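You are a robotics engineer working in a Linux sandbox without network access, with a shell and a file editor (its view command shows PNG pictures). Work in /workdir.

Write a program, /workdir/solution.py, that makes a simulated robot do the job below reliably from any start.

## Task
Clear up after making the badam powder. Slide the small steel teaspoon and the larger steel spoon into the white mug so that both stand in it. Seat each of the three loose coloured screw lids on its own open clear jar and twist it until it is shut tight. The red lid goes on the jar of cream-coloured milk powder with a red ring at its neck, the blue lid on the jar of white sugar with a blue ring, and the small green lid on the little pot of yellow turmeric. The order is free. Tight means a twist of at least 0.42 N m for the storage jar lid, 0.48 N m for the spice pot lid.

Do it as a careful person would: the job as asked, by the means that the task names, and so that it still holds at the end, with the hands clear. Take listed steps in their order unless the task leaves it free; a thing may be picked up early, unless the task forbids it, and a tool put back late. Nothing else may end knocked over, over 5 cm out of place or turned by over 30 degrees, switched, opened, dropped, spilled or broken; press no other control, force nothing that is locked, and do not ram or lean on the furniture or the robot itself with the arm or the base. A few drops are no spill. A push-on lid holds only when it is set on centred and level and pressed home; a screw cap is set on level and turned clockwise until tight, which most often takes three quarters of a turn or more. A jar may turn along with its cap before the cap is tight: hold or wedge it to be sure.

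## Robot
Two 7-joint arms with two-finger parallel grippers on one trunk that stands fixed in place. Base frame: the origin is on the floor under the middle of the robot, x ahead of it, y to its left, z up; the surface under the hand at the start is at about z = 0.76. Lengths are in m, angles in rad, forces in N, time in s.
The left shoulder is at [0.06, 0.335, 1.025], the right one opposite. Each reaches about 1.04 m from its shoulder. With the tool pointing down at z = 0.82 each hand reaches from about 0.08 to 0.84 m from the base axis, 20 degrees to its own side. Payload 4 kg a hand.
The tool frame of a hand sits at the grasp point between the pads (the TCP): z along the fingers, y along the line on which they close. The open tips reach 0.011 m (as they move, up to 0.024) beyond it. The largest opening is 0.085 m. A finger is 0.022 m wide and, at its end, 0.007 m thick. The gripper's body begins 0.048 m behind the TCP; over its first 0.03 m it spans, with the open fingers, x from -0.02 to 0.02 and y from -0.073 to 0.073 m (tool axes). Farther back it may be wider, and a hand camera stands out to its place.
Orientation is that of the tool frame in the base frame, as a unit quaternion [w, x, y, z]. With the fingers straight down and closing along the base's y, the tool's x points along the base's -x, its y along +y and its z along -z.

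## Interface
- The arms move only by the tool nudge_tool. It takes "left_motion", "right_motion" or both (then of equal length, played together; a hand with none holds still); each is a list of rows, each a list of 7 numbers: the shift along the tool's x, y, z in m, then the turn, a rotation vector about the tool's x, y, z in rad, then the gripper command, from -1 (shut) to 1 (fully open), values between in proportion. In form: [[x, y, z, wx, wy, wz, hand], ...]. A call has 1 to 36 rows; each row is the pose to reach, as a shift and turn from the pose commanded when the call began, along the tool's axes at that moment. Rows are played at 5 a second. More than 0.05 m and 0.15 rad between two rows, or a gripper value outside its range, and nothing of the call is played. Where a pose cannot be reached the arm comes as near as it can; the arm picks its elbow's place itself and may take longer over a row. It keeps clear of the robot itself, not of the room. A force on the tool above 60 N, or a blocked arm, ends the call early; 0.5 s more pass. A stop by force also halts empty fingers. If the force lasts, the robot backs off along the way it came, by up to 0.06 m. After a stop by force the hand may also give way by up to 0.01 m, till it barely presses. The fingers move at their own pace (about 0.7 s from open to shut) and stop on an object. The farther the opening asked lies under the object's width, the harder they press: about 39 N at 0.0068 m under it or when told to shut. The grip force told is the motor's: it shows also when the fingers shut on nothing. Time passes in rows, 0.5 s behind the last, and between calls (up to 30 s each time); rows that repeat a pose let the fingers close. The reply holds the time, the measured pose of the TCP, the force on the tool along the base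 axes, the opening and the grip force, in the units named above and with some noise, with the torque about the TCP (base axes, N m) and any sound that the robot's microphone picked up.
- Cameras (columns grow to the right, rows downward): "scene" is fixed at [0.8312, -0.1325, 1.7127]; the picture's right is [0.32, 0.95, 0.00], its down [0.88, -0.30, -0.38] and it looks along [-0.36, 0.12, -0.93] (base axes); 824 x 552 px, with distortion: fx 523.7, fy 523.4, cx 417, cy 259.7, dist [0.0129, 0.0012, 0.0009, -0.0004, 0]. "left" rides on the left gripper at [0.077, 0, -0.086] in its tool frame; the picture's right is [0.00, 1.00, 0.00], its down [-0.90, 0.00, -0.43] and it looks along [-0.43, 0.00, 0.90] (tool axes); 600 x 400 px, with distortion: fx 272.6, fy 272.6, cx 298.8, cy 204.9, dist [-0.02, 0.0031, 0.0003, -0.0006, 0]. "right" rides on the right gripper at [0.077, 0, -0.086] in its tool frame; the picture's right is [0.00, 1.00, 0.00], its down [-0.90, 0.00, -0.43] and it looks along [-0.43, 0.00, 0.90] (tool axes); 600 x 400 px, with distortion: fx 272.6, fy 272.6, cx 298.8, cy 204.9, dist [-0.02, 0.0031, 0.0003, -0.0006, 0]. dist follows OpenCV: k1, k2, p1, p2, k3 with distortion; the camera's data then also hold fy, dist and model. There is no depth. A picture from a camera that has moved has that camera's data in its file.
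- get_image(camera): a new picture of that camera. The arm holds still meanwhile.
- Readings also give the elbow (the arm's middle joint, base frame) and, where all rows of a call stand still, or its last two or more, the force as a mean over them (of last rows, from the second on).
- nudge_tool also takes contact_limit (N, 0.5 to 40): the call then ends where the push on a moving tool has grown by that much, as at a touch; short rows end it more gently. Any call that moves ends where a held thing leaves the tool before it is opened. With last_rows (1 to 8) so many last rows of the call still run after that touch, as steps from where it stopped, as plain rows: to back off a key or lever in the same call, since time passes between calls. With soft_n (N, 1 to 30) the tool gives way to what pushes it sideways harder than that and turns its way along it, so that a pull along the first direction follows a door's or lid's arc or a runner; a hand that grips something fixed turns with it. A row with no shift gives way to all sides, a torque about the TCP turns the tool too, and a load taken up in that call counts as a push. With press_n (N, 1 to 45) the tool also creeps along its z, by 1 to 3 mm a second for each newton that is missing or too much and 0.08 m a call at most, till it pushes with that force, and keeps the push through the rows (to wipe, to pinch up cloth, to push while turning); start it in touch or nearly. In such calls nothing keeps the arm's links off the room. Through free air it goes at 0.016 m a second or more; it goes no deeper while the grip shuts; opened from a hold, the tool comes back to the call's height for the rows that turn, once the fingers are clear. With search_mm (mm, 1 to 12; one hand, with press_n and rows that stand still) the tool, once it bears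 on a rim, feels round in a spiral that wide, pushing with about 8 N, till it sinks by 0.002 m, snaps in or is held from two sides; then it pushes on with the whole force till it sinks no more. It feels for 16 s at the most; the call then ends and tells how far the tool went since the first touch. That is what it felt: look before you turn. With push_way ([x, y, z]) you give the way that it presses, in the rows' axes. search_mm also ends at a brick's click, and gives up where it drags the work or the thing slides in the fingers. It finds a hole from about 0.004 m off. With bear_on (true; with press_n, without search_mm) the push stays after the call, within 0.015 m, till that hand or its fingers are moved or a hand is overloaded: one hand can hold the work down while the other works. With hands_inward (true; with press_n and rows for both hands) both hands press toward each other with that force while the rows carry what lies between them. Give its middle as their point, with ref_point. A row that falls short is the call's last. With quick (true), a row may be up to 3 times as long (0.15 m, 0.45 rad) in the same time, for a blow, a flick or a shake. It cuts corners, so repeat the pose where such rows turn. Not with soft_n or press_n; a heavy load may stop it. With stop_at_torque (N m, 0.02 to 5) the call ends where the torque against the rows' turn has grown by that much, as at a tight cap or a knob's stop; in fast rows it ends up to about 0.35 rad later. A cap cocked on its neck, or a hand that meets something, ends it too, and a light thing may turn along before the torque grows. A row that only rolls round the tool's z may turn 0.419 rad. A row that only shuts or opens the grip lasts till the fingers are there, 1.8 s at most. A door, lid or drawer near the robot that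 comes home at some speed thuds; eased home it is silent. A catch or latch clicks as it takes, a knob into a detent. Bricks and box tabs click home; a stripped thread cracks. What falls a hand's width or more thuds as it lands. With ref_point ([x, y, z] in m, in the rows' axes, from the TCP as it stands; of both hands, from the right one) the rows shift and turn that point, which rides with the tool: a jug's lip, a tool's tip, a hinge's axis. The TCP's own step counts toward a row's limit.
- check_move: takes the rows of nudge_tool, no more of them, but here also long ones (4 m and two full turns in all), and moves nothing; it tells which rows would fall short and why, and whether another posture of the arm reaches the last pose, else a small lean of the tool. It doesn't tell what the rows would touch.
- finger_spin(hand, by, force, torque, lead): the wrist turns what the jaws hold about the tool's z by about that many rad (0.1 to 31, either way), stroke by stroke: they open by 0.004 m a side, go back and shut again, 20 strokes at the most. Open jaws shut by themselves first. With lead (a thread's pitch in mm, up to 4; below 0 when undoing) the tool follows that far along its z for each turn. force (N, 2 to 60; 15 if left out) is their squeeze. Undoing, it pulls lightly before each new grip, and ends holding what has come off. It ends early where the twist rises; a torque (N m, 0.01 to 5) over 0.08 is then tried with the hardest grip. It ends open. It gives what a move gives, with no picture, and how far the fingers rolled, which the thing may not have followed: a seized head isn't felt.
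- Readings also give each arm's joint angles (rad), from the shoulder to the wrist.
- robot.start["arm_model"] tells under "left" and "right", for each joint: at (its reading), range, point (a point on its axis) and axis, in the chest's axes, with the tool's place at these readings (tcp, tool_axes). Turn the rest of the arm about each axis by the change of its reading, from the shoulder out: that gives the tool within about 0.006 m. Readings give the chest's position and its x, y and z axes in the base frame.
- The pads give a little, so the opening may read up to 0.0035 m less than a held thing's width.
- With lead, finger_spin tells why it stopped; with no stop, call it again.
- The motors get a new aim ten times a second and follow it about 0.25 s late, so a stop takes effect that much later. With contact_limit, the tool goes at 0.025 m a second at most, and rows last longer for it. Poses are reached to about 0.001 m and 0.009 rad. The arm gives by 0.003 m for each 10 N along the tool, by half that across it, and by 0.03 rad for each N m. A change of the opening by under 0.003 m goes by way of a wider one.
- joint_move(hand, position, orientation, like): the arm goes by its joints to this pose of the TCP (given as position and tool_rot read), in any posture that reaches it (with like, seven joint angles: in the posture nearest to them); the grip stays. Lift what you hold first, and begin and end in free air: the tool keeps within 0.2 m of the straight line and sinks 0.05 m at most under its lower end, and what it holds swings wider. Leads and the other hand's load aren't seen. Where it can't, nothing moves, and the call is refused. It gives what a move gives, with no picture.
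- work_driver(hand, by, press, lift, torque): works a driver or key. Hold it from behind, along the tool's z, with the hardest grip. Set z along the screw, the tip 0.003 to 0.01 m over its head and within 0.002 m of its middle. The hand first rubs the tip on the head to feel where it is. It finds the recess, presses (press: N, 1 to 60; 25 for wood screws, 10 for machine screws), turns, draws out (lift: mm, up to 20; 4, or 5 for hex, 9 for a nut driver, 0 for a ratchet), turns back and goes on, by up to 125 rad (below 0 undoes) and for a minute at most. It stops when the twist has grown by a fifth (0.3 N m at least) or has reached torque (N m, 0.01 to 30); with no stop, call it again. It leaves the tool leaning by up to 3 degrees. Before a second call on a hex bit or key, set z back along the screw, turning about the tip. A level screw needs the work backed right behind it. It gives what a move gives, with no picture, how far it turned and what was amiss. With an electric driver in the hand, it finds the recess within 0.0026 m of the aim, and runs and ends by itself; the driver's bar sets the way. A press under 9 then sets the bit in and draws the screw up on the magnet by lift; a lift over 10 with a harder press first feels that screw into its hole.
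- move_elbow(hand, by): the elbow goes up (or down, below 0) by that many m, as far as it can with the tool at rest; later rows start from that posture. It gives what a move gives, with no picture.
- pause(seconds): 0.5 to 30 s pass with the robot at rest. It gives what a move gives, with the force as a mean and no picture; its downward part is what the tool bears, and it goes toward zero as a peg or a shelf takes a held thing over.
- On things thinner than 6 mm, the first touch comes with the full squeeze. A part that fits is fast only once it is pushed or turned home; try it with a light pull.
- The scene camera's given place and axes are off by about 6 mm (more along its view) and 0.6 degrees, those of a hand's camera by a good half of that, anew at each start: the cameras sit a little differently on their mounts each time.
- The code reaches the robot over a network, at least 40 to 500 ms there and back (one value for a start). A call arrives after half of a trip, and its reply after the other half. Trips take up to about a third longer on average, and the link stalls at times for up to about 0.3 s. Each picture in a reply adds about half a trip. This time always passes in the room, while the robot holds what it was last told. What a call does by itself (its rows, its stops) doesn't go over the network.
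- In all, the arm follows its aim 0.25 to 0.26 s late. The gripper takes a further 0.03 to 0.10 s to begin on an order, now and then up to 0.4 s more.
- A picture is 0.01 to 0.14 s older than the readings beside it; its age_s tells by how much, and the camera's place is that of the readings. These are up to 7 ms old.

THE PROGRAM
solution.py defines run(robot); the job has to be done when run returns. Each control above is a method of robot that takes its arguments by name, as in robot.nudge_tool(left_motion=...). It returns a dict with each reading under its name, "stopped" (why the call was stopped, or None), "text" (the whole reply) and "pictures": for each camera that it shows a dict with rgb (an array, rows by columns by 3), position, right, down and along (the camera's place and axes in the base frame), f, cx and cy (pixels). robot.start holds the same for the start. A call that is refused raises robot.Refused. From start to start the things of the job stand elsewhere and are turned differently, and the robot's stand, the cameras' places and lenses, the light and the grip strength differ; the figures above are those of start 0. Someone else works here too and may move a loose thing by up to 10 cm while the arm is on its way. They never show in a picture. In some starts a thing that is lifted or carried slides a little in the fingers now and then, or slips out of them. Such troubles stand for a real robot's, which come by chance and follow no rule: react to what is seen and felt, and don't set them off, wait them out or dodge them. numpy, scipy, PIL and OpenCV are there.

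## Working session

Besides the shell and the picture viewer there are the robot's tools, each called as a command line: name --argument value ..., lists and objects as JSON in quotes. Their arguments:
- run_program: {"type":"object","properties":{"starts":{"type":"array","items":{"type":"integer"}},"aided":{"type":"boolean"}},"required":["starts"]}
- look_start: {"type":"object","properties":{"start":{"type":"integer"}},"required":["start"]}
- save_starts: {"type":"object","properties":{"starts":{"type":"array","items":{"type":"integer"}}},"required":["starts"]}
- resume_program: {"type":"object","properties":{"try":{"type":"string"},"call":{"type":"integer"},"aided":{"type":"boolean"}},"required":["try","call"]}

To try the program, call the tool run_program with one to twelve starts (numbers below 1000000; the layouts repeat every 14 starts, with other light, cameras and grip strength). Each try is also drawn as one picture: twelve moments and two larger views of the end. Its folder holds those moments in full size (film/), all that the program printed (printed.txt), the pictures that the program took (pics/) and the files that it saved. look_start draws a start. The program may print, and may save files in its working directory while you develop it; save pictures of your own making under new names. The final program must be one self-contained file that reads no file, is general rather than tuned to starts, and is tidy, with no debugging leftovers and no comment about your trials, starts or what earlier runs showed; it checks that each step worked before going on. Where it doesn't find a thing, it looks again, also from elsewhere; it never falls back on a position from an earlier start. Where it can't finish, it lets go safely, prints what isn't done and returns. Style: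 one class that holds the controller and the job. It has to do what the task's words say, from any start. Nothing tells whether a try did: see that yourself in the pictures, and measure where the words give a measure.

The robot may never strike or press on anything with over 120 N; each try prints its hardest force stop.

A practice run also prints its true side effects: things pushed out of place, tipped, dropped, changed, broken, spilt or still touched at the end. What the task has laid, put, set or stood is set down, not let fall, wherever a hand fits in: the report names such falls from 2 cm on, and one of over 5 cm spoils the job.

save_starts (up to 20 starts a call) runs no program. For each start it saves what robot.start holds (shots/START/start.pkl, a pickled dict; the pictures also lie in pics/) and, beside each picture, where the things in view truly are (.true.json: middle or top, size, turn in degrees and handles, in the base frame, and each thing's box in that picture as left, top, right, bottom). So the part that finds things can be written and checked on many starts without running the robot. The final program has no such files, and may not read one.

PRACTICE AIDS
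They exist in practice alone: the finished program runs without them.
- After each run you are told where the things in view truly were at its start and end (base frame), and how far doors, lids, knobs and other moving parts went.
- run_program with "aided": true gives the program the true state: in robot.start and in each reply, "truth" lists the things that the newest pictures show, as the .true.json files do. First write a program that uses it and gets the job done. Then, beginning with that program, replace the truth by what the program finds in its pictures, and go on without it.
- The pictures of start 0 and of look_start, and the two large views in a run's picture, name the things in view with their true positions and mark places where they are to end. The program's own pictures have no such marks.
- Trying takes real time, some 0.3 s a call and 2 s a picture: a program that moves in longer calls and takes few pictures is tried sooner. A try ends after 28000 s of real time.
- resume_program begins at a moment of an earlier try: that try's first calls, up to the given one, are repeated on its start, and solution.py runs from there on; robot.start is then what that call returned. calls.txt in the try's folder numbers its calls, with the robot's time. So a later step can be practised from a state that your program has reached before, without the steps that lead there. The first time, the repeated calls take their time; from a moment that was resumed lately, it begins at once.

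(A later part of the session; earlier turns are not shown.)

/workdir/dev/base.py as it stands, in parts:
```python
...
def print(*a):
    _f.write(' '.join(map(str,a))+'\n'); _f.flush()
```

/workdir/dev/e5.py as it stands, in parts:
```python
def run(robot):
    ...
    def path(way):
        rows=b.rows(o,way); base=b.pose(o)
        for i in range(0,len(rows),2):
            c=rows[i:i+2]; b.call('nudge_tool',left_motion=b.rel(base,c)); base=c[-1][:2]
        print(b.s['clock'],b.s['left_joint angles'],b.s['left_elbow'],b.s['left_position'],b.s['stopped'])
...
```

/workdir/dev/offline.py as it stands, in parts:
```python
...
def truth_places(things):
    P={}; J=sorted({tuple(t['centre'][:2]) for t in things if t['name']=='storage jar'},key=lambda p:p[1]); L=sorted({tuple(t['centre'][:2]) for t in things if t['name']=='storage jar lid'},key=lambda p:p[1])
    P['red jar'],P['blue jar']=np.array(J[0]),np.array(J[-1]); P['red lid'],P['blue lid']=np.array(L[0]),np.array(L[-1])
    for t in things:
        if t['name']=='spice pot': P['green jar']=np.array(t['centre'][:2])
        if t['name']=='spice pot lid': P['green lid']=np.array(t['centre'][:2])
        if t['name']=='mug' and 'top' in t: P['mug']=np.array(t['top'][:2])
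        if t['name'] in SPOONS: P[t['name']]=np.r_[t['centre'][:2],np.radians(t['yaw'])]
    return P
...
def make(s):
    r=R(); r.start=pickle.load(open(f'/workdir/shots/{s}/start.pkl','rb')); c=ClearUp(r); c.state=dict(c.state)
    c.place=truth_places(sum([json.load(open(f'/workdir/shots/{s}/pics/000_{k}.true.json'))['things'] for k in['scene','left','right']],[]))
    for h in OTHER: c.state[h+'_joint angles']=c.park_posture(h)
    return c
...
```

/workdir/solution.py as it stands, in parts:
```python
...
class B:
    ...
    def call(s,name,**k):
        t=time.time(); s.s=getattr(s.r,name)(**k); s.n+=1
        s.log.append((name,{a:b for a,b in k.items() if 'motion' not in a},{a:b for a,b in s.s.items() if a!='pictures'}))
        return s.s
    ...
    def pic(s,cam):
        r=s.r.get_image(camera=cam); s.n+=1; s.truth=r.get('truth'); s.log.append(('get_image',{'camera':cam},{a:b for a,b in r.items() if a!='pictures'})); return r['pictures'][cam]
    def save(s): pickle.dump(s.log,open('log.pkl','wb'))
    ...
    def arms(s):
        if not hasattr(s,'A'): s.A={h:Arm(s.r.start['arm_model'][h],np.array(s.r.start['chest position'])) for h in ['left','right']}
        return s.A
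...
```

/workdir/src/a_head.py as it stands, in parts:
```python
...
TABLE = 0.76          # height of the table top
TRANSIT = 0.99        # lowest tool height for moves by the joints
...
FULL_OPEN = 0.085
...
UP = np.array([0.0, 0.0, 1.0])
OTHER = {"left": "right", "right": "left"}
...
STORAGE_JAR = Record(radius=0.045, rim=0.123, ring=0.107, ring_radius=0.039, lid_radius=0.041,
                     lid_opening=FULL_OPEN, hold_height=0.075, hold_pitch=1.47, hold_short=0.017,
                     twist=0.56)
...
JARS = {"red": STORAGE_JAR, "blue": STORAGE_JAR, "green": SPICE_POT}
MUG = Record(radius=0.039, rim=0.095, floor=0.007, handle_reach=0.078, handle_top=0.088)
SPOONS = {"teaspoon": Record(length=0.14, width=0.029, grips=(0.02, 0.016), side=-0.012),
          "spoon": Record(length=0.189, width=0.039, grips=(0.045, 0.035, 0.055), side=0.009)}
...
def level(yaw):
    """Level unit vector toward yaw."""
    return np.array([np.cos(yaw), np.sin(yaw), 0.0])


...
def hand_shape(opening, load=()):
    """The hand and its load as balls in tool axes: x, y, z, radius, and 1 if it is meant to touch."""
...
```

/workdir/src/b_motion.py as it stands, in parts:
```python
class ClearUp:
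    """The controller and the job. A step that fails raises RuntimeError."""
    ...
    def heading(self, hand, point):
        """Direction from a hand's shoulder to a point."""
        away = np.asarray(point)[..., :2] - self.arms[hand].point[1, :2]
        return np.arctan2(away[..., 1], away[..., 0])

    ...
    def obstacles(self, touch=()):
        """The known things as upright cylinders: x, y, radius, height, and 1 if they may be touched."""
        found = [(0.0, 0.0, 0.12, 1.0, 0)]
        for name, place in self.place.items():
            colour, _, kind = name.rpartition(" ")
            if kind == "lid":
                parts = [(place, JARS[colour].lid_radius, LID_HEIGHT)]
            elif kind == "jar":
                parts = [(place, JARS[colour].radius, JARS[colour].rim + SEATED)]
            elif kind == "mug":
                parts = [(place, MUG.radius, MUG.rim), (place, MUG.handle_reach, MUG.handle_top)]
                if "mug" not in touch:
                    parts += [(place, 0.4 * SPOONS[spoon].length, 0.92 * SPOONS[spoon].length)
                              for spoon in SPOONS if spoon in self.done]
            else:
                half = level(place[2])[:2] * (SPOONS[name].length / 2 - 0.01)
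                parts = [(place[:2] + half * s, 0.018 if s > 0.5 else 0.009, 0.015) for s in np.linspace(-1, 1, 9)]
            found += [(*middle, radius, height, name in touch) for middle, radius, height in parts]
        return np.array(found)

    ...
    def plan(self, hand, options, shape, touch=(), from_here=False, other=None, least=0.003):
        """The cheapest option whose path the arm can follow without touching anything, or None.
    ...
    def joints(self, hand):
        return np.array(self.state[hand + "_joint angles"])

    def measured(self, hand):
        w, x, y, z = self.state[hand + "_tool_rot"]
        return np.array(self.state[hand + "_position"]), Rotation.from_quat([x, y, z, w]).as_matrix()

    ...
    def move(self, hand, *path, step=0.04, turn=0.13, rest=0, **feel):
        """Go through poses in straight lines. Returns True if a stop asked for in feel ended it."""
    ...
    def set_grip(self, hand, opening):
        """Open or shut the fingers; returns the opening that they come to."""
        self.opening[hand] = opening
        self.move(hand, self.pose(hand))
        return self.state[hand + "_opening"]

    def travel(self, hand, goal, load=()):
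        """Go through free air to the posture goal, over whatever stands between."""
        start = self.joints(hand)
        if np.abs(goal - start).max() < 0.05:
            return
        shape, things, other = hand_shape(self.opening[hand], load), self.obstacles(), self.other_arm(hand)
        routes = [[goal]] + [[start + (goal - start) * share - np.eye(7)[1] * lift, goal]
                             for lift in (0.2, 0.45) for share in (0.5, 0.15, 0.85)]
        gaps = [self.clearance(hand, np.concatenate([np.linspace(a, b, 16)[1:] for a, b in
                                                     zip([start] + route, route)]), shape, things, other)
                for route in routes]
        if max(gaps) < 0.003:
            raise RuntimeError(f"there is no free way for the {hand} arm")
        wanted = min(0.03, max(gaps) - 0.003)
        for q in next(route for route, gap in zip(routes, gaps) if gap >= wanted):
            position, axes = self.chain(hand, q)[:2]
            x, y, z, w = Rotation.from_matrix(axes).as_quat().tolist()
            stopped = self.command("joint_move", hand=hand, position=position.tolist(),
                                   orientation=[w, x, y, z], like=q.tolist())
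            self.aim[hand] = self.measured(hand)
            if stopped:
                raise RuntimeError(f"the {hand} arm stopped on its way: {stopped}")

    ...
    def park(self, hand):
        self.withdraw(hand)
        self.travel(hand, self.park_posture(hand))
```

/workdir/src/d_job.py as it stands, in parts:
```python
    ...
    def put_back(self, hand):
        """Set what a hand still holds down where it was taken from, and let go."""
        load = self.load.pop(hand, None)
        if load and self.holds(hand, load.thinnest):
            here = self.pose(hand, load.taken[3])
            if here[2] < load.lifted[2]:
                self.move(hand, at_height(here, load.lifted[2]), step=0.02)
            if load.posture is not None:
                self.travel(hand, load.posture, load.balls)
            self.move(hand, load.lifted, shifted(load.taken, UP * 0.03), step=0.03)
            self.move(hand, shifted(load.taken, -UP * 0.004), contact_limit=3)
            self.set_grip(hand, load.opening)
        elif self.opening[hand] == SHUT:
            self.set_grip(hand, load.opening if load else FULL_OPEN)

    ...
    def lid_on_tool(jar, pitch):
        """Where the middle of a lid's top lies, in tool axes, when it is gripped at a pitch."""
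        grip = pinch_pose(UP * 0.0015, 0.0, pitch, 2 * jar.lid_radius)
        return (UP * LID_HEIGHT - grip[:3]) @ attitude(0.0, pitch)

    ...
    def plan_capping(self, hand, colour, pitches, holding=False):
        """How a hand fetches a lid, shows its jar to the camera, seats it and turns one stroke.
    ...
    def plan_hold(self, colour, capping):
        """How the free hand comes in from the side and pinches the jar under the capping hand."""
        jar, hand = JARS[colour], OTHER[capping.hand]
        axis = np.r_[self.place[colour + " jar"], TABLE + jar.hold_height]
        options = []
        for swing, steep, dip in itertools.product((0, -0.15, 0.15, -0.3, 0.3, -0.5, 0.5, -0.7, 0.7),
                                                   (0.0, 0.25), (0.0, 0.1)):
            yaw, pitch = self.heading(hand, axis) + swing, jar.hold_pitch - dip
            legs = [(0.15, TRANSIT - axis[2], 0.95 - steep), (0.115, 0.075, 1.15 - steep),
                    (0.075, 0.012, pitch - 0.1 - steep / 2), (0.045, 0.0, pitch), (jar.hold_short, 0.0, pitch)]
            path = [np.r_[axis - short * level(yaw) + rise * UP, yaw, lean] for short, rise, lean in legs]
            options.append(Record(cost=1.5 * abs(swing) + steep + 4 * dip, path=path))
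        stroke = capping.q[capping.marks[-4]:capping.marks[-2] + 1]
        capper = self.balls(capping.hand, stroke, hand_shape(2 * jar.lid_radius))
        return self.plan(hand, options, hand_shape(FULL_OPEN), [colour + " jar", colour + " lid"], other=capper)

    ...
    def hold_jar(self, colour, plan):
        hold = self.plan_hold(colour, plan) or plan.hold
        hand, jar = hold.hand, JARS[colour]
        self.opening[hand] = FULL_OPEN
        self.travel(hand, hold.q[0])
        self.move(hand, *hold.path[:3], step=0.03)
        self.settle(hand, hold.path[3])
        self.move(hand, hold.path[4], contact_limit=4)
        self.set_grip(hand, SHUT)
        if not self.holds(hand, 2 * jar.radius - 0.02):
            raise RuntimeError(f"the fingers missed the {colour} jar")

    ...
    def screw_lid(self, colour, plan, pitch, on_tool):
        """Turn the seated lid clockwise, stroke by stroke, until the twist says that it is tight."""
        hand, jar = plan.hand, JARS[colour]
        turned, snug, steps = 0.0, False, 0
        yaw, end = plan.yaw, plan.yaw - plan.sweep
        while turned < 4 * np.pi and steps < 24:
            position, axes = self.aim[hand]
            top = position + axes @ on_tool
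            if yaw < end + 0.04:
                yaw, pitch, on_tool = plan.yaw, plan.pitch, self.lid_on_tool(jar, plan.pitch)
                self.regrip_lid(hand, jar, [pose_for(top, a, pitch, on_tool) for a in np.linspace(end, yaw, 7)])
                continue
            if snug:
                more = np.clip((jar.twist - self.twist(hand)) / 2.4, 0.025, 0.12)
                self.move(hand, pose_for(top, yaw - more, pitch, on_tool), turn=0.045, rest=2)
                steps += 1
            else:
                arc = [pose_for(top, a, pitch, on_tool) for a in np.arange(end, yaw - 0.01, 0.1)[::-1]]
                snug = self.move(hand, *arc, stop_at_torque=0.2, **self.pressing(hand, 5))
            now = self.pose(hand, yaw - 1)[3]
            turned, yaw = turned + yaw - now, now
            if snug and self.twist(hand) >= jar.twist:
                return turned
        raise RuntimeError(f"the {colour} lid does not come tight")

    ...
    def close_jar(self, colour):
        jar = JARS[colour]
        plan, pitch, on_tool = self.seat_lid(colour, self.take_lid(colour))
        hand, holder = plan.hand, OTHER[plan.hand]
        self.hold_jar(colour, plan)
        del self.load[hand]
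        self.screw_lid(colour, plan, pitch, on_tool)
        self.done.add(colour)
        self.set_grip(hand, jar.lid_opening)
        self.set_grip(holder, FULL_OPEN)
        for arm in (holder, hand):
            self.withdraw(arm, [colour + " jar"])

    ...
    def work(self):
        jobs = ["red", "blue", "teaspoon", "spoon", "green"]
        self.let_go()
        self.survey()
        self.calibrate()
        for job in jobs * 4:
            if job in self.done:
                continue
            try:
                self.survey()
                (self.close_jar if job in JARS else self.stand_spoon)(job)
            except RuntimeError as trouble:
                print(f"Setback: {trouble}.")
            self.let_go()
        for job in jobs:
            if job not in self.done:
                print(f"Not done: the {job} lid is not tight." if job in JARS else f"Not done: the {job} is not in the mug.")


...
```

```bash
cd /workdir && python3 - <<'E'
b=open('src/b_motion.py').read()
b=b.replace("""                parts = [(place, MUG.radius, MUG.rim), (place, MUG.handle_reach, MUG.handle_top)]
""","""                parts = [(place, MUG.radius, MUG.rim)]
                found.append((*place, MUG.handle_reach, MUG.handle_top, 1))
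""")
open('src/b_motion.py','w').write(b)
E
cat > /tmp/d.py <<'E'
import sys; sys.argv=['x']; sys.path.insert(0,'/workdir/dev')
from offline import *
def clearance(self, hand, q, shape, things, other):
    balls = self.balls(hand, q, shape); n=len(balls)//len(q)
    radii, touches = balls[:, 3:4], balls[:, 4:]
    beside = cdist(balls[:, :2], things[:, :2]) - things[:, 2]
    above = balls[:, 2:3] - TABLE - things[:, 3]
    gap = np.where((beside > 0) & (above > 0), np.hypot(beside, above), np.maximum(beside, above))
    a=(balls[:, 2:3] - radii - TABLE + touches); b=(gap - radii + touches * things[:, 4]); c=(cdist(balls[:, :3], other[:, :3]) - radii - other[:, 3])
    i,j=np.unravel_index(b.argmin(),b.shape); k,l=np.unravel_index(c.argmin(),c.shape)
    if hand=='left': print(q[-1],f'table {a.min():.3f} {divmod(a.argmin(),n)[1]} thing {b.min():.3f} {i//n},{i%n} {things[j,:2]} arm {c.min():.3f} {k//n},{k%n} {l%49}')
    return min(a.min(),b.min(),c.min())
for s in (9,):
    c=make(s)
    for n in ['red lid','blue lid','spoon','teaspoon']: del c.place[n]
    c.done={'spoon','teaspoon'}
    ClearUp.clearance=clearance
    c.plan_capping('right','green',(0.0,))
E
python3 /tmp/d.py | head -70
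```

```text
[ 0.691  1.315 -0.002  1.352  0.01  -0.946 -0.003] table 0.006 29 thing -0.021 6,12 [ 0.67 -0.05] arm 0.010 10,31 9
[ 0.716  1.314  0.044  1.353  0.001 -0.946 -0.044] table 0.006 29 thing -0.021 6,12 [ 0.67 -0.05] arm 0.010 10,31 9
[ 0.668  1.317 -0.042  1.351  0.018 -0.945  0.033] table 0.006 29 thing -0.021 6,12 [ 0.67 -0.05] arm 0.010 10,31 9
[ 0.309  1.427 -0.576  1.312  0.401 -0.8    0.372] table 0.006 29 thing -0.043 6,16 [ 0.67 -0.05] arm 0.011 10,31 12
[ 0.319  1.42  -0.555  1.312  0.398 -0.806  0.351] table 0.006 29 thing -0.043 6,16 [ 0.67 -0.05] arm 0.011 10,31 12
[ 0.323  1.417 -0.546  1.312  0.397 -0.809  0.343] table 0.006 29 thing -0.043 6,16 [ 0.67 -0.05] arm 0.011 10,31 12
[ 1.084  1.392  0.572  1.345 -0.37  -0.807 -0.38 ] table 0.006 29 thing -0.001 5,10 [ 0.67 -0.05] arm 0.011 10,31 13
[ 1.071  1.385  0.546  1.345 -0.368 -0.814 -0.355] table 0.006 29 thing -0.001 5,10 [ 0.67 -0.05] arm 0.011 10,31 13
[ 1.075  1.387  0.553  1.345 -0.369 -0.812 -0.362] table 0.006 29 thing -0.001 5,10 [ 0.67 -0.05] arm 0.011 10,31 13
[ 0.686  1.315 -0.01   1.352  0.012 -0.946  0.004] table 0.006 29 thing -0.021 6,12 [ 0.67 -0.05] arm 0.010 10,31 9
[ 0.624  1.323 -0.123  1.349  0.034 -0.944  0.105] table 0.006 29 thing -0.021 6,12 [ 0.67 -0.05] arm 0.010 10,31 9
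[ 0.75   1.315  0.103  1.355 -0.01  -0.946 -0.097] table 0.006 29 thing -0.021 6,12 [ 0.67 -0.05] arm 0.010 10,31 9
[ 0.69   1.258 -0.003  1.363  0.011 -0.799 -0.003] table 0.016 29 thing -0.021 6,12 [ 0.67 -0.05] arm -0.001 10,31 9
[ 0.715  1.257  0.042  1.364  0.011 -0.799 -0.047] table 0.016 29 thing -0.021 6,12 [ 0.67 -0.05] arm -0.001 10,31 9
[ 0.668  1.259 -0.043  1.362  0.011 -0.799  0.037] table 0.016 29 thing -0.021 6,12 [ 0.67 -0.05] arm -0.001 10,31 9
[ 0.032  1.755 -1.259  1.227  0.637 -0.355  0.933] table 0.006 29 thing -0.041 6,16 [ 0.67 -0.05] arm 0.010 10,31 8
[ 0.02   1.805 -1.348  1.227  0.551 -0.318  1.108] table 0.006 29 thing -0.041 6,16 [ 0.67 -0.05] arm 0.010 10,31 8
[ 0.046  1.711 -1.18   1.228  0.692 -0.391  0.798] table 0.006 29 thing -0.041 6,16 [ 0.67 -0.05] arm 0.010 10,31 8
[ 1.392  1.687  1.222  1.286 -0.582 -0.375 -0.923] table 0.006 29 thing -0.078 6,40 [0. 0.] arm 0.010 10,31 10
[ 1.373  1.645  1.147  1.286 -0.636 -0.411 -0.793] table 0.006 29 thing -0.071 6,40 [0. 0.] arm 0.010 10,31 10
[ 1.412  1.74   1.315  1.287 -0.49  -0.334 -1.108] table 0.006 29 thing -0.087 6,40 [0. 0.] arm 0.010 10,31 10
[ 0.275  1.453 -0.65   1.31   0.408 -0.778  0.445] table 0.006 29 thing -0.041 7,16 [ 0.67 -0.05] arm 0.011 10,31 12
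[ 0.206  1.521 -0.816  1.307  0.416 -0.728  0.619] table 0.006 29 thing -0.041 7,16 [ 0.67 -0.05] arm 0.011 10,31 12
[ 0.325  1.416 -0.541  1.312  0.397 -0.81   0.338] table 0.006 29 thing -0.041 7,16 [ 0.67 -0.05] arm 0.011 10,31 12
[ 1.111  1.409  0.627  1.347 -0.374 -0.791 -0.435] table 0.006 29 thing -0.001 5,8 [ 0.67 -0.05] arm 0.011 10,31 13
[ 1.058  1.378  0.52   1.344 -0.366 -0.821 -0.33 ] table 0.006 29 thing -0.001 5,8 [ 0.67 -0.05] arm 0.011 10,31 13
[ 1.184  1.464  0.783  1.35  -0.378 -0.745 -0.598] table 0.006 29 thing -0.001 5,8 [ 0.67 -0.05] arm 0.011 10,31 13
[ 0.32   1.364 -0.563  1.323  0.314 -0.674  0.395] table 0.016 29 thing -0.041 7,16 [ 0.67 -0.05] arm -0.001 10,31 12
[ 0.329  1.357 -0.543  1.324  0.316 -0.678  0.372] table 0.016 29 thing -0.041 7,16 [ 0.67 -0.05] arm -0.001 10,31 12
[ 0.333  1.355 -0.535  1.324  0.317 -0.68   0.363] table 0.016 29 thing -0.041 7,16 [ 0.67 -0.05] arm -0.001 10,31 12
[ 1.071  1.329  0.557  1.356 -0.283 -0.681 -0.401] table 0.016 29 thing -0.001 5,8 [ 0.67 -0.05] arm -0.001 10,31 13
[ 1.059  1.322  0.532  1.355 -0.287 -0.686 -0.373] table 0.016 29 thing -0.001 5,8 [ 0.67 -0.05] arm -0.001 10,31 13
[ 1.062  1.324  0.539  1.355 -0.286 -0.685 -0.381] table 0.016 29 thing -0.001 5,8 [ 0.67 -0.05] arm -0.001 10,31 13
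[ 0.686  1.258 -0.011  1.362  0.011 -0.799  0.006] table 0.016 29 thing -0.020 6,12 [ 0.67 -0.05] arm -0.001 10,31 9
[ 0.626  1.265 -0.121  1.359  0.011 -0.798  0.113] table 0.016 29 thing -0.020 6,12 [ 0.67 -0.05] arm -0.001 10,31 9
[ 0.746  1.257  0.098  1.366  0.011 -0.799 -0.102] table 0.016 29 thing -0.020 6,12 [ 0.67 -0.05] arm -0.001 10,31 9
[ 0.022  1.794 -1.33   1.227  0.571 -0.325  1.07 ] table 0.006 29 thing -0.035 8,21 [ 0.67 -0.05] arm 0.010 10,31 8
[ 0.012  1.876 -1.473  1.227  0.377 -0.277  1.405] table 0.006 29 thing -0.035 8,21 [ 0.67 -0.05] arm 0.010 10,31 8
[ 0.035  1.743 -1.237  1.228  0.655 -0.364  0.894] table 0.006 29 thing -0.035 8,21 [ 0.67 -0.05] arm 0.010 10,31 8
[ 1.405  1.72   1.28   1.287 -0.528 -0.349 -1.035] table 0.006 29 thing -0.077 9,40 [0. 0.] arm -0.003 0,35 34
[ 1.384  1.669  1.191  1.286 -0.607 -0.389 -0.867] table 0.006 29 thing -0.069 9,40 [0. 0.] arm -0.003 0,35 34
[ 1.427  1.8    1.416  1.288 -0.349 -0.298 -1.349] table 0.006 29 thing -0.086 9,40 [0. 0.] arm -0.003 0,35 34
[ 0.     1.876 -1.523  1.05  -0.069  0.123  1.905] table 0.006 29 thing -0.070 8,21 [ 0.67 -0.05] arm 0.011 10,31 7
[ 0.003  1.823 -1.411  1.051 -0.655  0.151  2.393] table 0.006 29 thing -0.070 8,21 [ 0.67 -0.05] arm 0.011 10,31 7
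[ 0.     1.893 -1.559  1.05   0.149  0.124  1.718] table 0.006 29 thing -0.070 8,21 [ 0.67 -0.05] arm 0.011 10,31 7
[ 1.448  1.821  1.489  1.114  0.084  0.109 -1.864] table 0.006 29 thing -0.117 5,40 [0. 0.] arm -0.010 0,47 30
[ 1.45   1.836  1.518  1.115 -0.128  0.11  -1.678] table 0.006 29 thing -0.117 5,40 [0. 0.] arm -0.010 0,47 30
[ 1.439  1.774  1.397  1.113  0.663  0.131 -2.363] table 0.006 29 thing -0.117 6,40 [0. 0.] arm -0.010 0,47 30
[ 0.062  1.628 -1.136  1.242  0.423 -0.331  0.958] table 0.016 29 thing -0.038 6,16 [ 0.67 -0.05] arm -0.002 10,31 8
[ 0.048  1.666 -1.207  1.241  0.331 -0.312  1.119] table 0.016 29 thing -0.038 6,16 [ 0.67 -0.05] arm -0.002 10,31 8
[ 0.076  1.597 -1.077  1.242  0.489 -0.351  0.833] table 0.016 29 thing -0.038 6,16 [ 0.67 -0.05] arm -0.002 10,31 8
[ 1.354  1.564  1.11   1.298 -0.379 -0.348 -0.946] table 0.016 29 thing -0.075 4,40 [0. 0.] arm -0.001 10,31 10
[ 1.336  1.534  1.051  1.297 -0.444 -0.367 -0.824] table 0.016 29 thing -0.068 4,40 [0. 0.] arm -0.001 10,31 10
[ 1.375  1.605  1.186  1.298 -0.28  -0.327 -1.119] table 0.016 29 thing -0.084 4,40 [0. 0.] arm -0.001 10,31 10
[ 0.291  1.385 -0.627  1.322  0.305 -0.66   0.468] table 0.016 29 thing -0.039 7,16 [ 0.67 -0.05] arm -0.001 10,31 12
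[ 0.227  1.444 -0.777  1.319  0.276 -0.628  0.652] table 0.016 29 thing -0.039 7,16 [ 0.67 -0.05] arm -0.001 10,31 12
[ 0.337  1.352 -0.526  1.324  0.318 -0.682  0.353] table 0.016 29 thing -0.039 7,16 [ 0.67 -0.05] arm -0.001 10,31 12
[ 1.094  1.342  0.602  1.357 -0.276 -0.671 -0.453] table 0.016 29 thing -0.001 5,8 [ 0.67 -0.05] arm -0.001 10,31 13
[ 1.044  1.315  0.502  1.355 -0.291 -0.692 -0.34 ] table 0.016 29 thing -0.001 5,8 [ 0.67 -0.05] arm -0.001 10,31 13
[ 1.161  1.389  0.745  1.36  -0.246 -0.642 -0.626] table 0.016 29 thing -0.001 5,8 [ 0.67 -0.05] arm -0.001 10,31 13
[ 0.     1.873 -1.517  1.05  -0.107  0.124  1.937] table 0.006 29 thing -0.069 8,21 [ 0.67 -0.05] arm 0.011 10,31 7
[ 0.002  1.829 -1.425  1.051 -0.596  0.146  2.345] table 0.006 29 thing -0.069 8,21 [ 0.67 -0.05] arm 0.011 10,31 7
[ 0.     1.889 -1.55   1.05   0.096  0.123  1.764] table 0.006 29 thing -0.069 8,21 [ 0.67 -0.05] arm 0.011 10,31 7
[ 1.448  1.82   1.487  1.114  0.099  0.109 -1.877] table 0.006 29 thing -0.099 8,40 [0. 0.] arm -0.037 0,25 31
[ 1.449  1.833  1.513  1.115 -0.092  0.109 -1.709] table 0.006 29 thing -0.100 8,40 [0. 0.] arm -0.037 0,25 31
[ 1.442  1.786  1.42   1.113  0.537  0.123 -2.257] table 0.006 29 thing -0.099 8,40 [0. 0.] arm -0.037 0,25 31
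[ 0.101  1.687 -1.039  0.761 -0.709  0.625  2.136] table 0.006 29 thing -0.073 8,47 [0.68 0.15] arm 0.011 10,31 10
[ 0.172  1.59  -0.685  0.767 -1.164  0.756  2.281] table 0.006 29 thing -0.073 8,47 [0.68 0.15] arm 0.011 10,31 10
[ 0.079  1.743 -1.215  0.759 -0.443  0.58   2.02 ] table 0.006 29 thing -0.073 8,47 [0.68 0.15] arm 0.011 10,31 10
[ 1.331  1.65   1.063  0.822  0.682  0.594 -2.111] table 0.006 29 thing -0.081 5,40 [0. 0.] arm -0.079 0,47 30
```

```bash
cd /workdir && python3 - <<'E'
d=open('src/d_job.py').read()
i=d.index("        for swing, steep, dip in"); j=d.index("        stroke = capping.q[")
d=d[:i]+'''        swings = (0, -0.08, 0.08, -0.16, 0.16, -0.26, 0.26, -0.4, 0.4, -0.6, 0.6)
        for swing, steep, lane in itertools.product(swings, (0.0, 0.25), (0.0, -0.025, 0.025)):
            yaw, pitch = self.heading(hand, axis) + swing, jar.hold_pitch
            legs = [(0.15, lane, TRANSIT - axis[2], 0.95 - steep), (0.115, lane, 0.075, 1.15 - steep),
                    (0.075, lane / 2, 0.012, pitch - 0.1 - steep / 2), (0.045, 0.0, 0.0, pitch),
                    (jar.hold_short, 0.0, 0.0, pitch)]
            path = [np.r_[axis - short * level(yaw) + side * level(yaw + np.pi / 2) + rise * UP, yaw, lean]
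                    for short, side, rise, lean in legs]
            options.append(Record(cost=1.5 * abs(swing) + steep + 10 * abs(lane), path=path))
'''+d[j:]
d=d.replace("return self.plan(hand, options, hand_shape(FULL_OPEN), [colour + \" jar\", colour + \" lid\"], other=capper)","return self.plan(hand, options, hand_shape(jar.opening), [colour + \" jar\", colour + \" lid\"], other=capper)")
d=d.replace("""        self.opening[hand] = FULL_OPEN
        self.travel(hand, hold.q[0])""","""        self.opening[hand] = jar.opening
        self.travel(hand, hold.q[0])""").replace("self.set_grip(holder, FULL_OPEN)","self.set_grip(holder, jar.opening)")
d=d.replace("lid_opening","opening")
open('src/d_job.py','w').write(d)
a=open('src/a_head.py').read().replace("lid_opening","opening"); open('src/a_head.py','w').write(a)
b=open('src/b_motion.py').read()
b=b.replace("found = [(0.0, 0.0, 0.12, 1.0, 0)]","found = [(0.0, 0.0, 0.07, 1.0, 0)] + [(0.03, y, 0.11, 0.14, 0) for y in (-0.12, 0.0, 0.12)]")
open('src/b_motion.py','w').write(b)
E
python3 dev/offline.py 0 2 5 9 11 13 | cut -c1-170
```

```text
0 [-0.708 -0.222 -0.064  2.034 -0.18   1.134  0.705]
  red      left  cost 0.46 gap 0.036 pitch 0.0 sweep 2.7 sw 0.0 minj4 0.40 | hold cost 1.28 gap 0.011 swing 0.00 pitch 1.47 0.70 sw 0.0 maxj4 2.27 j6 -1.64 t 2.2
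  blue     left  cost 0.00 gap 0.036 pitch 0.0 sweep 2.7 sw 0.0 minj4 0.89 | hold cost 0.90 gap 0.011 swing 0.00 pitch 1.47 0.95 sw 0.0 maxj4 1.96 j6 -1.25 t 0.9
  teaspoon left  cost 2.00 gap 0.019 along 0.02 lean -0.2 askew 0.4 j7 -2.43 | stand cost 0.00 gap 0.031 swing 0.00 pitch 1.07 t 0.6
  spoon    left  cost 0.00 gap 0.020 along 0.045 lean 0.0 askew 0.0 j7 -0.61 | stand cost 0.00 gap 0.037 swing 0.00 pitch 1.27 t 0.1
  green    right cost 0.00 gap 0.044 pitch 0.0 sweep 2.7 sw 0.0 minj4 1.10 | hold cost 1.45 gap 0.006 swing 0.00 pitch 1.42 0.95 sw 0.0 maxj4 2.09 j6 -1.32 t 0.8
2 [-0.706 -0.22  -0.065  2.033 -0.18   1.133  0.702]
  red      right cost 0.00 gap 0.036 pitch 0.0 sweep 2.7 sw 0.0 minj4 0.94 | hold cost 1.48 gap 0.011 swing 0.00 pitch 1.47 0.70 sw 0.0 maxj4 2.32 j6 -1.69 t 1.5
  blue     left  cost 0.00 gap 0.036 pitch 0.0 sweep 2.7 sw 0.0 minj4 1.09 | hold cost 0.79 gap 0.012 swing 0.00 pitch 1.47 0.95 sw 0.0 maxj4 2.20 j6 -1.47 t 0.5
  teaspoon left  cost 0.09 gap 0.040 along 0.02 lean 0.0 askew 0.0 j7 2.60 | stand cost 0.09 gap 0.017 swing 0.00 pitch 1.27 t 0.1
  spoon    left  cost 0.00 gap 0.033 along 0.045 lean 0.0 askew 0.0 j7 0.05 | stand cost 0.00 gap 0.037 swing 0.00 pitch 1.27 t 0.1
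   green NO PLAN 3.1
5 [-0.71  -0.224 -0.064  2.035 -0.181  1.135  0.706]
  red      right cost 0.46 gap 0.036 pitch 0.0 sweep 2.7 sw 0.0 minj4 0.40 | hold cost 1.29 gap 0.011 swing 0.00 pitch 1.47 0.70 sw 0.0 maxj4 2.27 j6 -1.64 t 1.6
  blue     left  cost 0.00 gap 0.036 pitch 0.0 sweep 2.7 sw 0.0 minj4 0.89 | hold cost 0.90 gap 0.011 swing 0.00 pitch 1.47 0.95 sw 0.0 maxj4 1.96 j6 -1.25 t 0.8
  teaspoon left  cost 0.09 gap 0.030 along 0.02 lean 0.0 askew 0.0 j7 -0.61 | stand cost 0.09 gap 0.017 swing 0.00 pitch 1.27 t 0.1
  spoon    left  cost 1.80 gap 0.020 along 0.045 lean 0.0 askew -0.6 j7 0.38 | stand cost 0.00 gap 0.037 swing 0.00 pitch 1.27 t 0.6
  green    right cost 0.20 gap 0.044 pitch 0.0 sweep 2.7 sw 0.0 minj4 0.48 | hold cost 1.69 gap 0.006 swing 0.16 pitch 1.42 0.95 sw 0.0 maxj4 1.82 j6 -0.92 t 0.8
9 [-0.71  -0.224 -0.064  2.036 -0.181  1.134  0.706]
  red      right cost 0.00 gap 0.036 pitch 0.0 sweep 2.7 sw 0.0 minj4 0.63 | hold cost 1.06 gap 0.011 swing 0.00 pitch 1.47 0.70 sw 0.0 maxj4 2.18 j6 -1.55 t 0.8
  blue     left  cost 0.00 gap 0.036 pitch 0.0 sweep 2.7 sw 0.0 minj4 0.82 | hold cost 0.84 gap 0.012 swing 0.08 pitch 1.47 0.95 sw 0.0 maxj4 2.05 j6 -1.29 t 0.6
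  teaspoon left  cost 0.36 gap 0.040 along 0.02 lean 0.0 askew 0.0 j7 -2.39 | stand cost 0.36 gap 0.020 swing 0.00 pitch 1.15 t 0.1
  spoon    right cost 0.36 gap 0.040 along 0.045 lean 0.0 askew 0.0 j7 1.92 | stand cost 0.36 gap 0.020 swing 0.00 pitch 1.15 t 0.2
  green    right cost 0.00 gap 0.044 pitch 0.0 sweep 2.7 sw 0.0 minj4 0.67 | hold cost 1.92 gap 0.004 swing 0.16 pitch 1.42 0.95 sw 0.0 maxj4 1.77 j6 -0.88 t 0.8
11 [-0.71  -0.23  -0.063  2.039 -0.181  1.137  0.708]
  red      left  cost 0.00 gap 0.036 pitch 0.0 sweep 2.7 sw 0.0 minj4 0.79 | hold cost 1.73 gap 0.011 swing 0.00 pitch 1.47 0.70 sw 0.0 maxj4 2.40 j6 -1.79 t 1.0
  blue     left  cost 0.00 gap 0.030 pitch 0.0 sweep 2.7 sw 0.0 minj4 1.15 | hold cost 0.83 gap 0.011 swing 0.00 pitch 1.47 0.95 sw 0.0 maxj4 2.09 j6 -1.36 t 0.6
  teaspoon right cost 0.99 gap 0.040 along 0.02 lean 0.0 askew 0.0 j7 2.58 | stand cost 0.89 gap 0.017 swing 0.80 pitch 1.27 t 0.4
  spoon    right cost 0.64 gap 0.040 along 0.045 lean 0.0 askew 0.0 j7 -0.88 | stand cost 0.64 gap 0.015 swing 0.25 pitch 1.27 t 0.4
  green    right cost 0.00 gap 0.044 pitch 0.0 sweep 2.7 sw 0.0 minj4 0.92 | hold cost 1.69 gap 0.006 swing 0.16 pitch 1.42 0.95 sw 0.0 maxj4 1.99 j6 -1.06 t 0.9
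13 [-0.71  -0.226 -0.063  2.036 -0.181  1.136  0.707]
  red      right cost 0.00 gap 0.036 pitch 0.0 sweep 2.7 sw 0.0 minj4 0.63 | hold cost 1.06 gap 0.011 swing 0.00 pitch 1.47 0.70 sw 0.0 maxj4 2.18 j6 -1.55 t 1.2
  blue     left  cost 0.00 gap 0.036 pitch 0.0 sweep 2.7 sw 0.0 minj4 0.82 | hold cost 0.84 gap 0.012 swing 0.08 pitch 1.47 0.95 sw 0.0 maxj4 2.05 j6 -1.29 t 0.9
  teaspoon left  cost 0.35 gap 0.040 along 0.02 lean 0.0 askew 0.0 j7 -2.68 | stand cost 0.09 gap 0.017 swing 0.00 pitch 1.27 t 0.2
  spoon    left  cost 0.00 gap 0.032 along 0.045 lean 0.0 askew 0.0 j7 -0.59 | stand cost 0.00 gap 0.037 swing 0.00 pitch 1.27 t 0.1
  green    right cost 0.17 gap 0.044 pitch 0.0 sweep 2.7 sw 0.0 minj4 0.49 | hold cost 1.94 gap 0.006 swing 0.26 pitch 1.42 0.95 sw -0.5 maxj4 1.65 j6 -0.56 t 1.2
```

```bash
cd /workdir && sed -i 's/for s in (9,)/for s in (2,)/; s/if hand==.left.: print(q\[-1\],/if hand=="left" and min(a.min(),b.min(),c.min())>-0.012: print(q[-1],round(float(np.arctan2(*self.chain(hand,q[-1])[1][1::-1,2])),2),/' /tmp/d.py && python3 /tmp/d.py | sort -k9 | awk 'NR%2' | head -50
```

```text
[ 1.355  1.483  0.86   1.465 -0.565 -0.691 -0.595] -0.48 table 0.006 29 thing -0.006 5,10 [ 0.62 -0.05] arm 0.010 10,31 13
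[ 1.196  1.384  0.635  1.501 -0.376 -0.887 -0.477] -0.58 table 0.006 29 thing -0.002 9,16 [ 0.62 -0.05] arm 0.011 10,31 13
[ 1.226  1.405  0.691  1.502 -0.379 -0.869 -0.534] -0.58 table 0.006 29 thing -0.002 9,16 [ 0.62 -0.05] arm 0.011 10,31 13
[ 1.251  1.424  0.74   1.503 -0.38  -0.853 -0.587] -0.58 table 0.006 29 thing -0.002 9,16 [ 0.62 -0.05] arm 0.011 10,31 13
[ 1.142  1.352  0.537  1.499 -0.369 -0.918 -0.379] -0.58 table 0.006 29 thing -0.003 8,16 [ 0.62 -0.05] arm 0.011 10,31 13
[ 1.156  1.36   0.562  1.499 -0.371 -0.911 -0.403] -0.58 table 0.006 29 thing -0.003 8,16 [ 0.62 -0.05] arm 0.011 10,31 13
[ 1.2    1.387  0.643  1.501 -0.377 -0.885 -0.484] -0.58 table 0.006 29 thing -0.003 8,16 [ 0.62 -0.05] arm 0.011 10,31 13
[ 0.986  1.304  0.347  1.512 -0.198 -1.016 -0.265] -0.66 table 0.006 29 thing -0.009 9,16 [ 0.62 -0.05] arm 0.010 10,31 9
[ 1.017  1.314  0.399  1.513 -0.206 -1.008 -0.313] -0.66 table 0.006 29 thing -0.009 9,16 [ 0.62 -0.05] arm 0.010 10,31 9
[ 1.333  1.461  0.812  1.464 -0.57  -0.714 -0.54 ] -0.48 table 0.006 29 thing -0.006 5,10 [ 0.62 -0.05] arm 0.010 10,31 13
[ 1.11   1.356  0.56   1.517 -0.228 -0.978 -0.47 ] -0.66 table 0.006 29 thing -0.009 9,16 [ 0.62 -0.05] arm 0.010 10,31 9
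```

```bash
cd /workdir && python3 - <<'E'
b=open('src/b_motion.py').read()
b=b.replace("found = [(0.0, 0.0, 0.07, 1.0, 0)] + [(0.03, y, 0.11, 0.14, 0) for y in (-0.12, 0.0, 0.12)]","found = [(0.0, 0.0, 0.045, 1.0, 0)]  # the robot's own mast")
open('src/b_motion.py','w').write(b)
d=open('src/d_job.py').read()
d=d.replace("(0.0, -0.025, 0.025))","(0.0, -0.035, 0.035))").replace("(0.075, lane / 2, 0.012","(0.075, 0.6 * lane, 0.012")
open('src/d_job.py','w').write(d)
E
python3 dev/offline.py 2 9 13 | grep green | cut -c1-170; python3 /tmp/d.py | sort -k9 | awk 'NR%2' | head -30
```

```text
  green    right cost 0.00 gap 0.044 pitch 0.0 sweep 2.7 sw 0.0 minj4 0.98 | hold cost 2.19 gap 0.006 swing 0.26 pitch 1.42 0.70 sw -0.5 maxj4 1.74 j6 -0.72 t 0.9
  green    right cost 0.00 gap 0.044 pitch 0.0 sweep 2.7 sw 0.0 minj4 0.67 | hold cost 1.84 gap 0.006 swing 0.26 pitch 1.42 0.95 sw 0.0 maxj4 1.72 j6 -0.59 t 0.9
  green    right cost 0.17 gap 0.044 pitch 0.0 sweep 2.7 sw 0.0 minj4 0.49 | hold cost 1.84 gap 0.006 swing 0.26 pitch 1.42 0.95 sw 0.0 maxj4 1.65 j6 -0.53 t 0.9
[ 1.407  1.546  0.981  1.467 -0.54  -0.632 -0.745] -0.48 table 0.006 29 thing -0.007 6,40 [0. 0.] arm 0.010 10,31 13
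[ 1.437  1.59   1.059  1.469 -0.514 -0.595 -0.852] -0.48 table 0.006 29 thing -0.011 8,40 [0. 0.] arm -0.002 0,47 31
[ 1.393  1.528  0.947  1.467 -0.548 -0.648 -0.701] -0.48 table 0.006 29 thing 0.006 9,40 [0. 0.] arm 0.010 10,31 13
[ 1.222  1.402  0.683  1.502 -0.378 -0.872 -0.526] -0.58 table 0.006 29 thing -0.002 9,16 [ 0.62 -0.05] arm 0.011 10,31 13
[ 1.254  1.427  0.745  1.503 -0.38  -0.852 -0.592] -0.58 table 0.006 29 thing -0.002 9,16 [ 0.62 -0.05] arm 0.011 10,31 13
[ 1.351  1.528  0.953  1.507 -0.369 -0.78  -0.832] -0.58 table 0.006 29 thing -0.002 9,16 [ 0.62 -0.05] arm 0.011 10,31 13
[ 1.151  1.357  0.552  1.499 -0.371 -0.913 -0.394] -0.58 table 0.006 29 thing -0.003 8,16 [ 0.62 -0.05] arm 0.011 10,31 13
[ 1.169  1.367  0.586  1.5   -0.373 -0.903 -0.427] -0.58 table 0.006 29 thing -0.003 8,16 [ 0.62 -0.05] arm 0.011 10,31 13
[ 1.282  1.452  0.802  1.504 -0.379 -0.832 -0.655] -0.58 table 0.006 29 thing -0.003 8,16 [ 0.62 -0.05] arm 0.011 10,31 13
[ 1.017  1.314  0.398  1.513 -0.206 -1.008 -0.313] -0.66 table 0.006 29 thing -0.009 9,16 [ 0.62 -0.05] arm 0.010 10,31 9
[ 1.044  1.325  0.445  1.514 -0.213 -0.999 -0.357] -0.66 table 0.006 29 thing -0.009 9,16 [ 0.62 -0.05] arm 0.010 10,31 9
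[ 1.138  1.372  0.61   1.518 -0.234 -0.968 -0.519] -0.66 table 0.006 29 thing -0.009 9,16 [ 0.62 -0.05] arm 0.010 10,31 9
```

```bash
cd /workdir && cat > src/c_see.py <<'E'
    # ---------------------------------------------------------------- seeing

    def calibration_plan(self, hand):
        """Poses that show one lid to a hand's camera from two heights and from opposite sides."""
        options = []
        for colour, first, low in itertools.product(JARS, (1.6, 2.2, 1.0), (0.85, 0.9)):
            if colour + " lid" in self.place:
                lid = np.r_[self.place[colour + " lid"], 0.0]
                yaw = self.heading(hand, lid) + first
                views = [(0.04, TRANSIT, yaw), (0.0, low, yaw), (0.04, low, yaw - 1.55), (0.0, low, yaw - 3.1),
                         (-0.04, TRANSIT, yaw - 3.1)]
                path = [np.r_[lid - aside * level(a + 0.8) + z * UP, a, 0.0] for aside, z, a in views]
                away = np.linalg.norm(lid[:2] - self.arms[hand].point[1, :2])
                options.append(Record(cost=5 * away + 10 * low + abs(first - 1.6) / 2 + (colour == "green"), path=path))
        return self.plan(hand, options, hand_shape(FULL_OPEN), least=0.015) if options else None

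E
cat > dev/aided.py <<'E'


import pickle, builtins, time
np.set_printoptions(precision=4, suppress=True, linewidth=200)
_f = open('dbg.txt', 'w')
def dbg(*a):
    _f.write(' '.join(map(str, a)) + '\n'); _f.flush()
def print(*a):
    dbg('PRINT', *a); builtins.print(*a)

class Logged(ClearUp):
    def __init__(self, robot):
        self.n = 0; self.log = []; self.true = {}; self.focus = []; self.tag = ''
        super().__init__(robot); self.take_truth(robot.start)
    def take_truth(self, r):
        T = r.get('truth') or []
        for kind, nm in (('storage jar', 'jar'), ('storage jar lid', 'lid')):
            L = sorted([t for t in T if t['name'] == kind and 'centre' in t], key=lambda t: t['centre'][1])
            for t in L:
                known = [c for c in ('red', 'blue') if f'{c} {nm}' in self.true]
                c = None
                if len(L) == 2: c = ('red', 'blue')[L.index(t)]
                elif len(known) == 2: c = min(known, key=lambda c: np.linalg.norm(np.array(self.true[f'{c} {nm}']['centre']) - t['centre']))
                else: c = 'red' if t['centre'][1] < 0.1 else 'blue'
                self.true[f'{c} {nm}'] = t
        for t in T:
            n = {'spice pot': 'green jar', 'spice pot lid': 'green lid', 'spoon': 'spoon', 'teaspoon': 'teaspoon'}.get(t['name'])
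            if n and 'centre' in t: self.true[n] = t
            if t['name'] == 'mug' and 'top' in t: self.true['mug'] = dict(t, centre=t['top'], tilt=0)
    def command(self, name, **k):
        try:
            stopped = super().command(name, **k)
        except RuntimeError as e:
            dbg('REFUSED', name, e); raise
        self.n += 1; r = self.state; self.take_truth(r)
        h = k.get('hand') or ('left' if 'left_motion' in k else 'right')
        p = np.array(r[h + '_position']); R = self.measured(h)[1]
        yaw = np.arctan2(R[0, 1], -R[1, 1]); pitch = np.arctan2(R[2, 0], -R[2, 2])
        ex = {a: b for a, b in k.items() if a in ('contact_limit', 'press_n', 'stop_at_torque')}
        line = f"[{self.n}] {r['clock']:.1f} {name[:5]} {h[0]} p={p} y={yaw:.2f} pi={pitch:.2f} F={r[h+'_wrist_force']} T={r[h+'_wrist_torque']} o={r[h+'_opening']} g={r[h+'_grasp_force']} {ex or ''}"
        if name == 'joint_move': line += f" dq={np.abs(np.array(k['like'])-self.joints(h)).max():.2f}"
        for n in self.focus:
            t = self.true.get(n)
            if t: line += f" | {n} {t['centre']} y{t['yaw']} t{t['tilt']}" + (f" in{((np.array(t['centre'])-p)@R*1000).round(0)}" if h in self.load and 'jar' not in n and n != 'mug' else '')
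        if stopped: line += ' STOP ' + stopped[-90:]
        snd = [l for l in r['text'].split('\n') if 'sound' in l.lower() or 'heard' in l.lower()]
        dbg(line, *snd)
        self.log.append((self.n, name, {a: b for a, b in k.items() if 'motion' not in a}, {a: b for a, b in r.items() if a != 'pictures'}))
        return stopped
    def shoot(self, cam, what):
        r = self.robot.get_image(camera=cam); self.n += 1; self.take_truth(r)
        dbg(f'[{self.n}] picture {cam} {what}')
        self.log.append((self.n, 'get_image', dict(camera=cam, what=what), dict(true=dict(self.true), state={a: b for a, b in self.state.items() if a not in ('pictures', 'truth')}, place=dict(self.place))))
        return r['pictures'][cam]
    def close_jar(self, c):
        self.focus = [c + ' lid', c + ' jar']; dbg('=== jar', c); super().close_jar(c)
    def stand_spoon(self, n):
        self.focus = [n, 'mug']; dbg('=== spoon', n); super().stand_spoon(n)
    def screw_lid(self, *a):
        t = super().screw_lid(*a); dbg('turned', t); return t
    def work(self):
        try: super().work()
        finally: pickle.dump(self.log, open('log.pkl', 'wb'))

class Aided(Logged):
    def true_place(self, n):
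        t = self.true[n]
        return np.r_[t['centre'][:2], np.radians(t['yaw'])] if n in SPOONS else np.array(t['centre'][:2])
    def survey(self):
        self.shoot('scene', 'survey')
        for n in self.true:
            if n in self.done or (n.endswith('lid') and n.split()[0] in self.done): continue
            self.place[n] = self.true_place(n)
    def calibrate(self):
        for hand in OTHER:
            plan = self.calibration_plan(hand)
            self.travel(hand, plan.q[0])
            for pose in plan.path:
                self.move(hand, pose, rest=2); self.shoot(hand, 'calibrate')
            self.park(hand)
    def find(self, hand, name):
        self.shoot(hand, name); old = self.place[name]; self.place[name] = self.true_place(name)
        if np.abs(old - self.place[name]).max() > 0.004: dbg('MOVED', name, old, self.place[name])
    def find_held_lid(self, hand, colour, pitch):
        return self.lid_on_tool(JARS[colour], pitch), pitch
    def withdraw(self, hand, touch=()):
        super().withdraw(hand, touch)
        if touch and self.pose(hand)[2] > 0.9 and ('mug' in touch or abs(self.pose(hand)[4]) < 0.3): self.shoot(hand, 'after')

def run(robot):
    Aided(robot).work()
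E
cat > dev/build.sh <<'E'
#!/bin/bash
cd /workdir; cat src/a_head.py src/b_motion.py src/c_see.py src/d_job.py "$@" > solution.py; python3 -m py_compile solution.py && echo built $(wc -l < solution.py)
E
chmod +x dev/build.sh; dev/build.sh dev/aided.py
```

```text
built 844
```

run_program --starts '[0]' --aided true

```text
start 0: the program ran to its end; ended at 480 s after 266 calls; force stops 0; side effects: sugar jar was pushed out of place; picture: runs/013_start0/film.png
truly, at the start (base frame, m): teaspoon middle [0.587, -0.018, 0.767], turned -85.0 degrees; mug top [0.878, 0.071, 0.767], turned 170.0 degrees; spoon middle [0.484, 0.117, 0.769], turned -168.0 degrees; storage jar middle [0.67, 0.0, 0.821], turned -90.0 degrees; storage jar middle [0.68, 0.2, 0.821], turned -90.0 degrees; spice pot middle [0.645, -0.185, 0.804], turned 155.0 degrees; storage jar lid middle [0.5, -0.12, 0.767], turned -90.0 degrees; spice pot lid middle [0.55, -0.27, 0.767], turned -90.0 degrees; storage jar lid middle [0.53, 0.3, 0.767], turned -90.0 degrees; big grinder jar lid middle [0.721, -0.346, 0.78], turned -70.0 degrees; mug middle [0.86, 0.074, 0.807], turned 170.0 degrees
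truly, at the end (base frame, m): teaspoon middle [0.886, 0.058, 0.826], turned 169.0 degrees; mug top [0.878, 0.071, 0.767], turned 170.0 degrees; spoon middle [0.906, 0.067, 0.845], turned 157.0 degrees; storage jar middle [0.675, 0.003, 0.821], turned -94.0 degrees; storage jar middle [0.707, 0.245, 0.821], turned -60.0 degrees; spice pot middle [0.647, -0.185, 0.804], turned 154.0 degrees
truly, parts that move: kitchen scale tare button slides from 0 (shut) to 2 (open) mm: -0 at the start, -0 to -0 on the way, -0 at the end; dial turns from 0 (shut) to 355 (open) degrees: 0 at the start, 0 to 0 on the way, 0 at the end; mixer speed dial turns from 0 (shut) to 120 (open) degrees: 0 at the start, 0 to 0 on the way, 0 at the end; mixer seat pin slides from 0 (shut) to 3 (open) mm: -0 at the start, -0 to -0 on the way, -0 at the end
While clearing the hands: the right arm stopped on its way: stopped (left hand): the arm was blocked (hand on the other arm); the commanded pose is now the measured one.
Setback: the left hand stopped short: stopped in row 1 (right hand): the held thing left the tool; the commanded pose is now the measured one.
Setback: the fingers missed the teaspoon.
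Setback: no way was found to handle the blue lid.
Setback: no way was found to handle the blue lid.
Setback: no way was found to handle the blue lid.
Not done: the blue lid is not tight.
```

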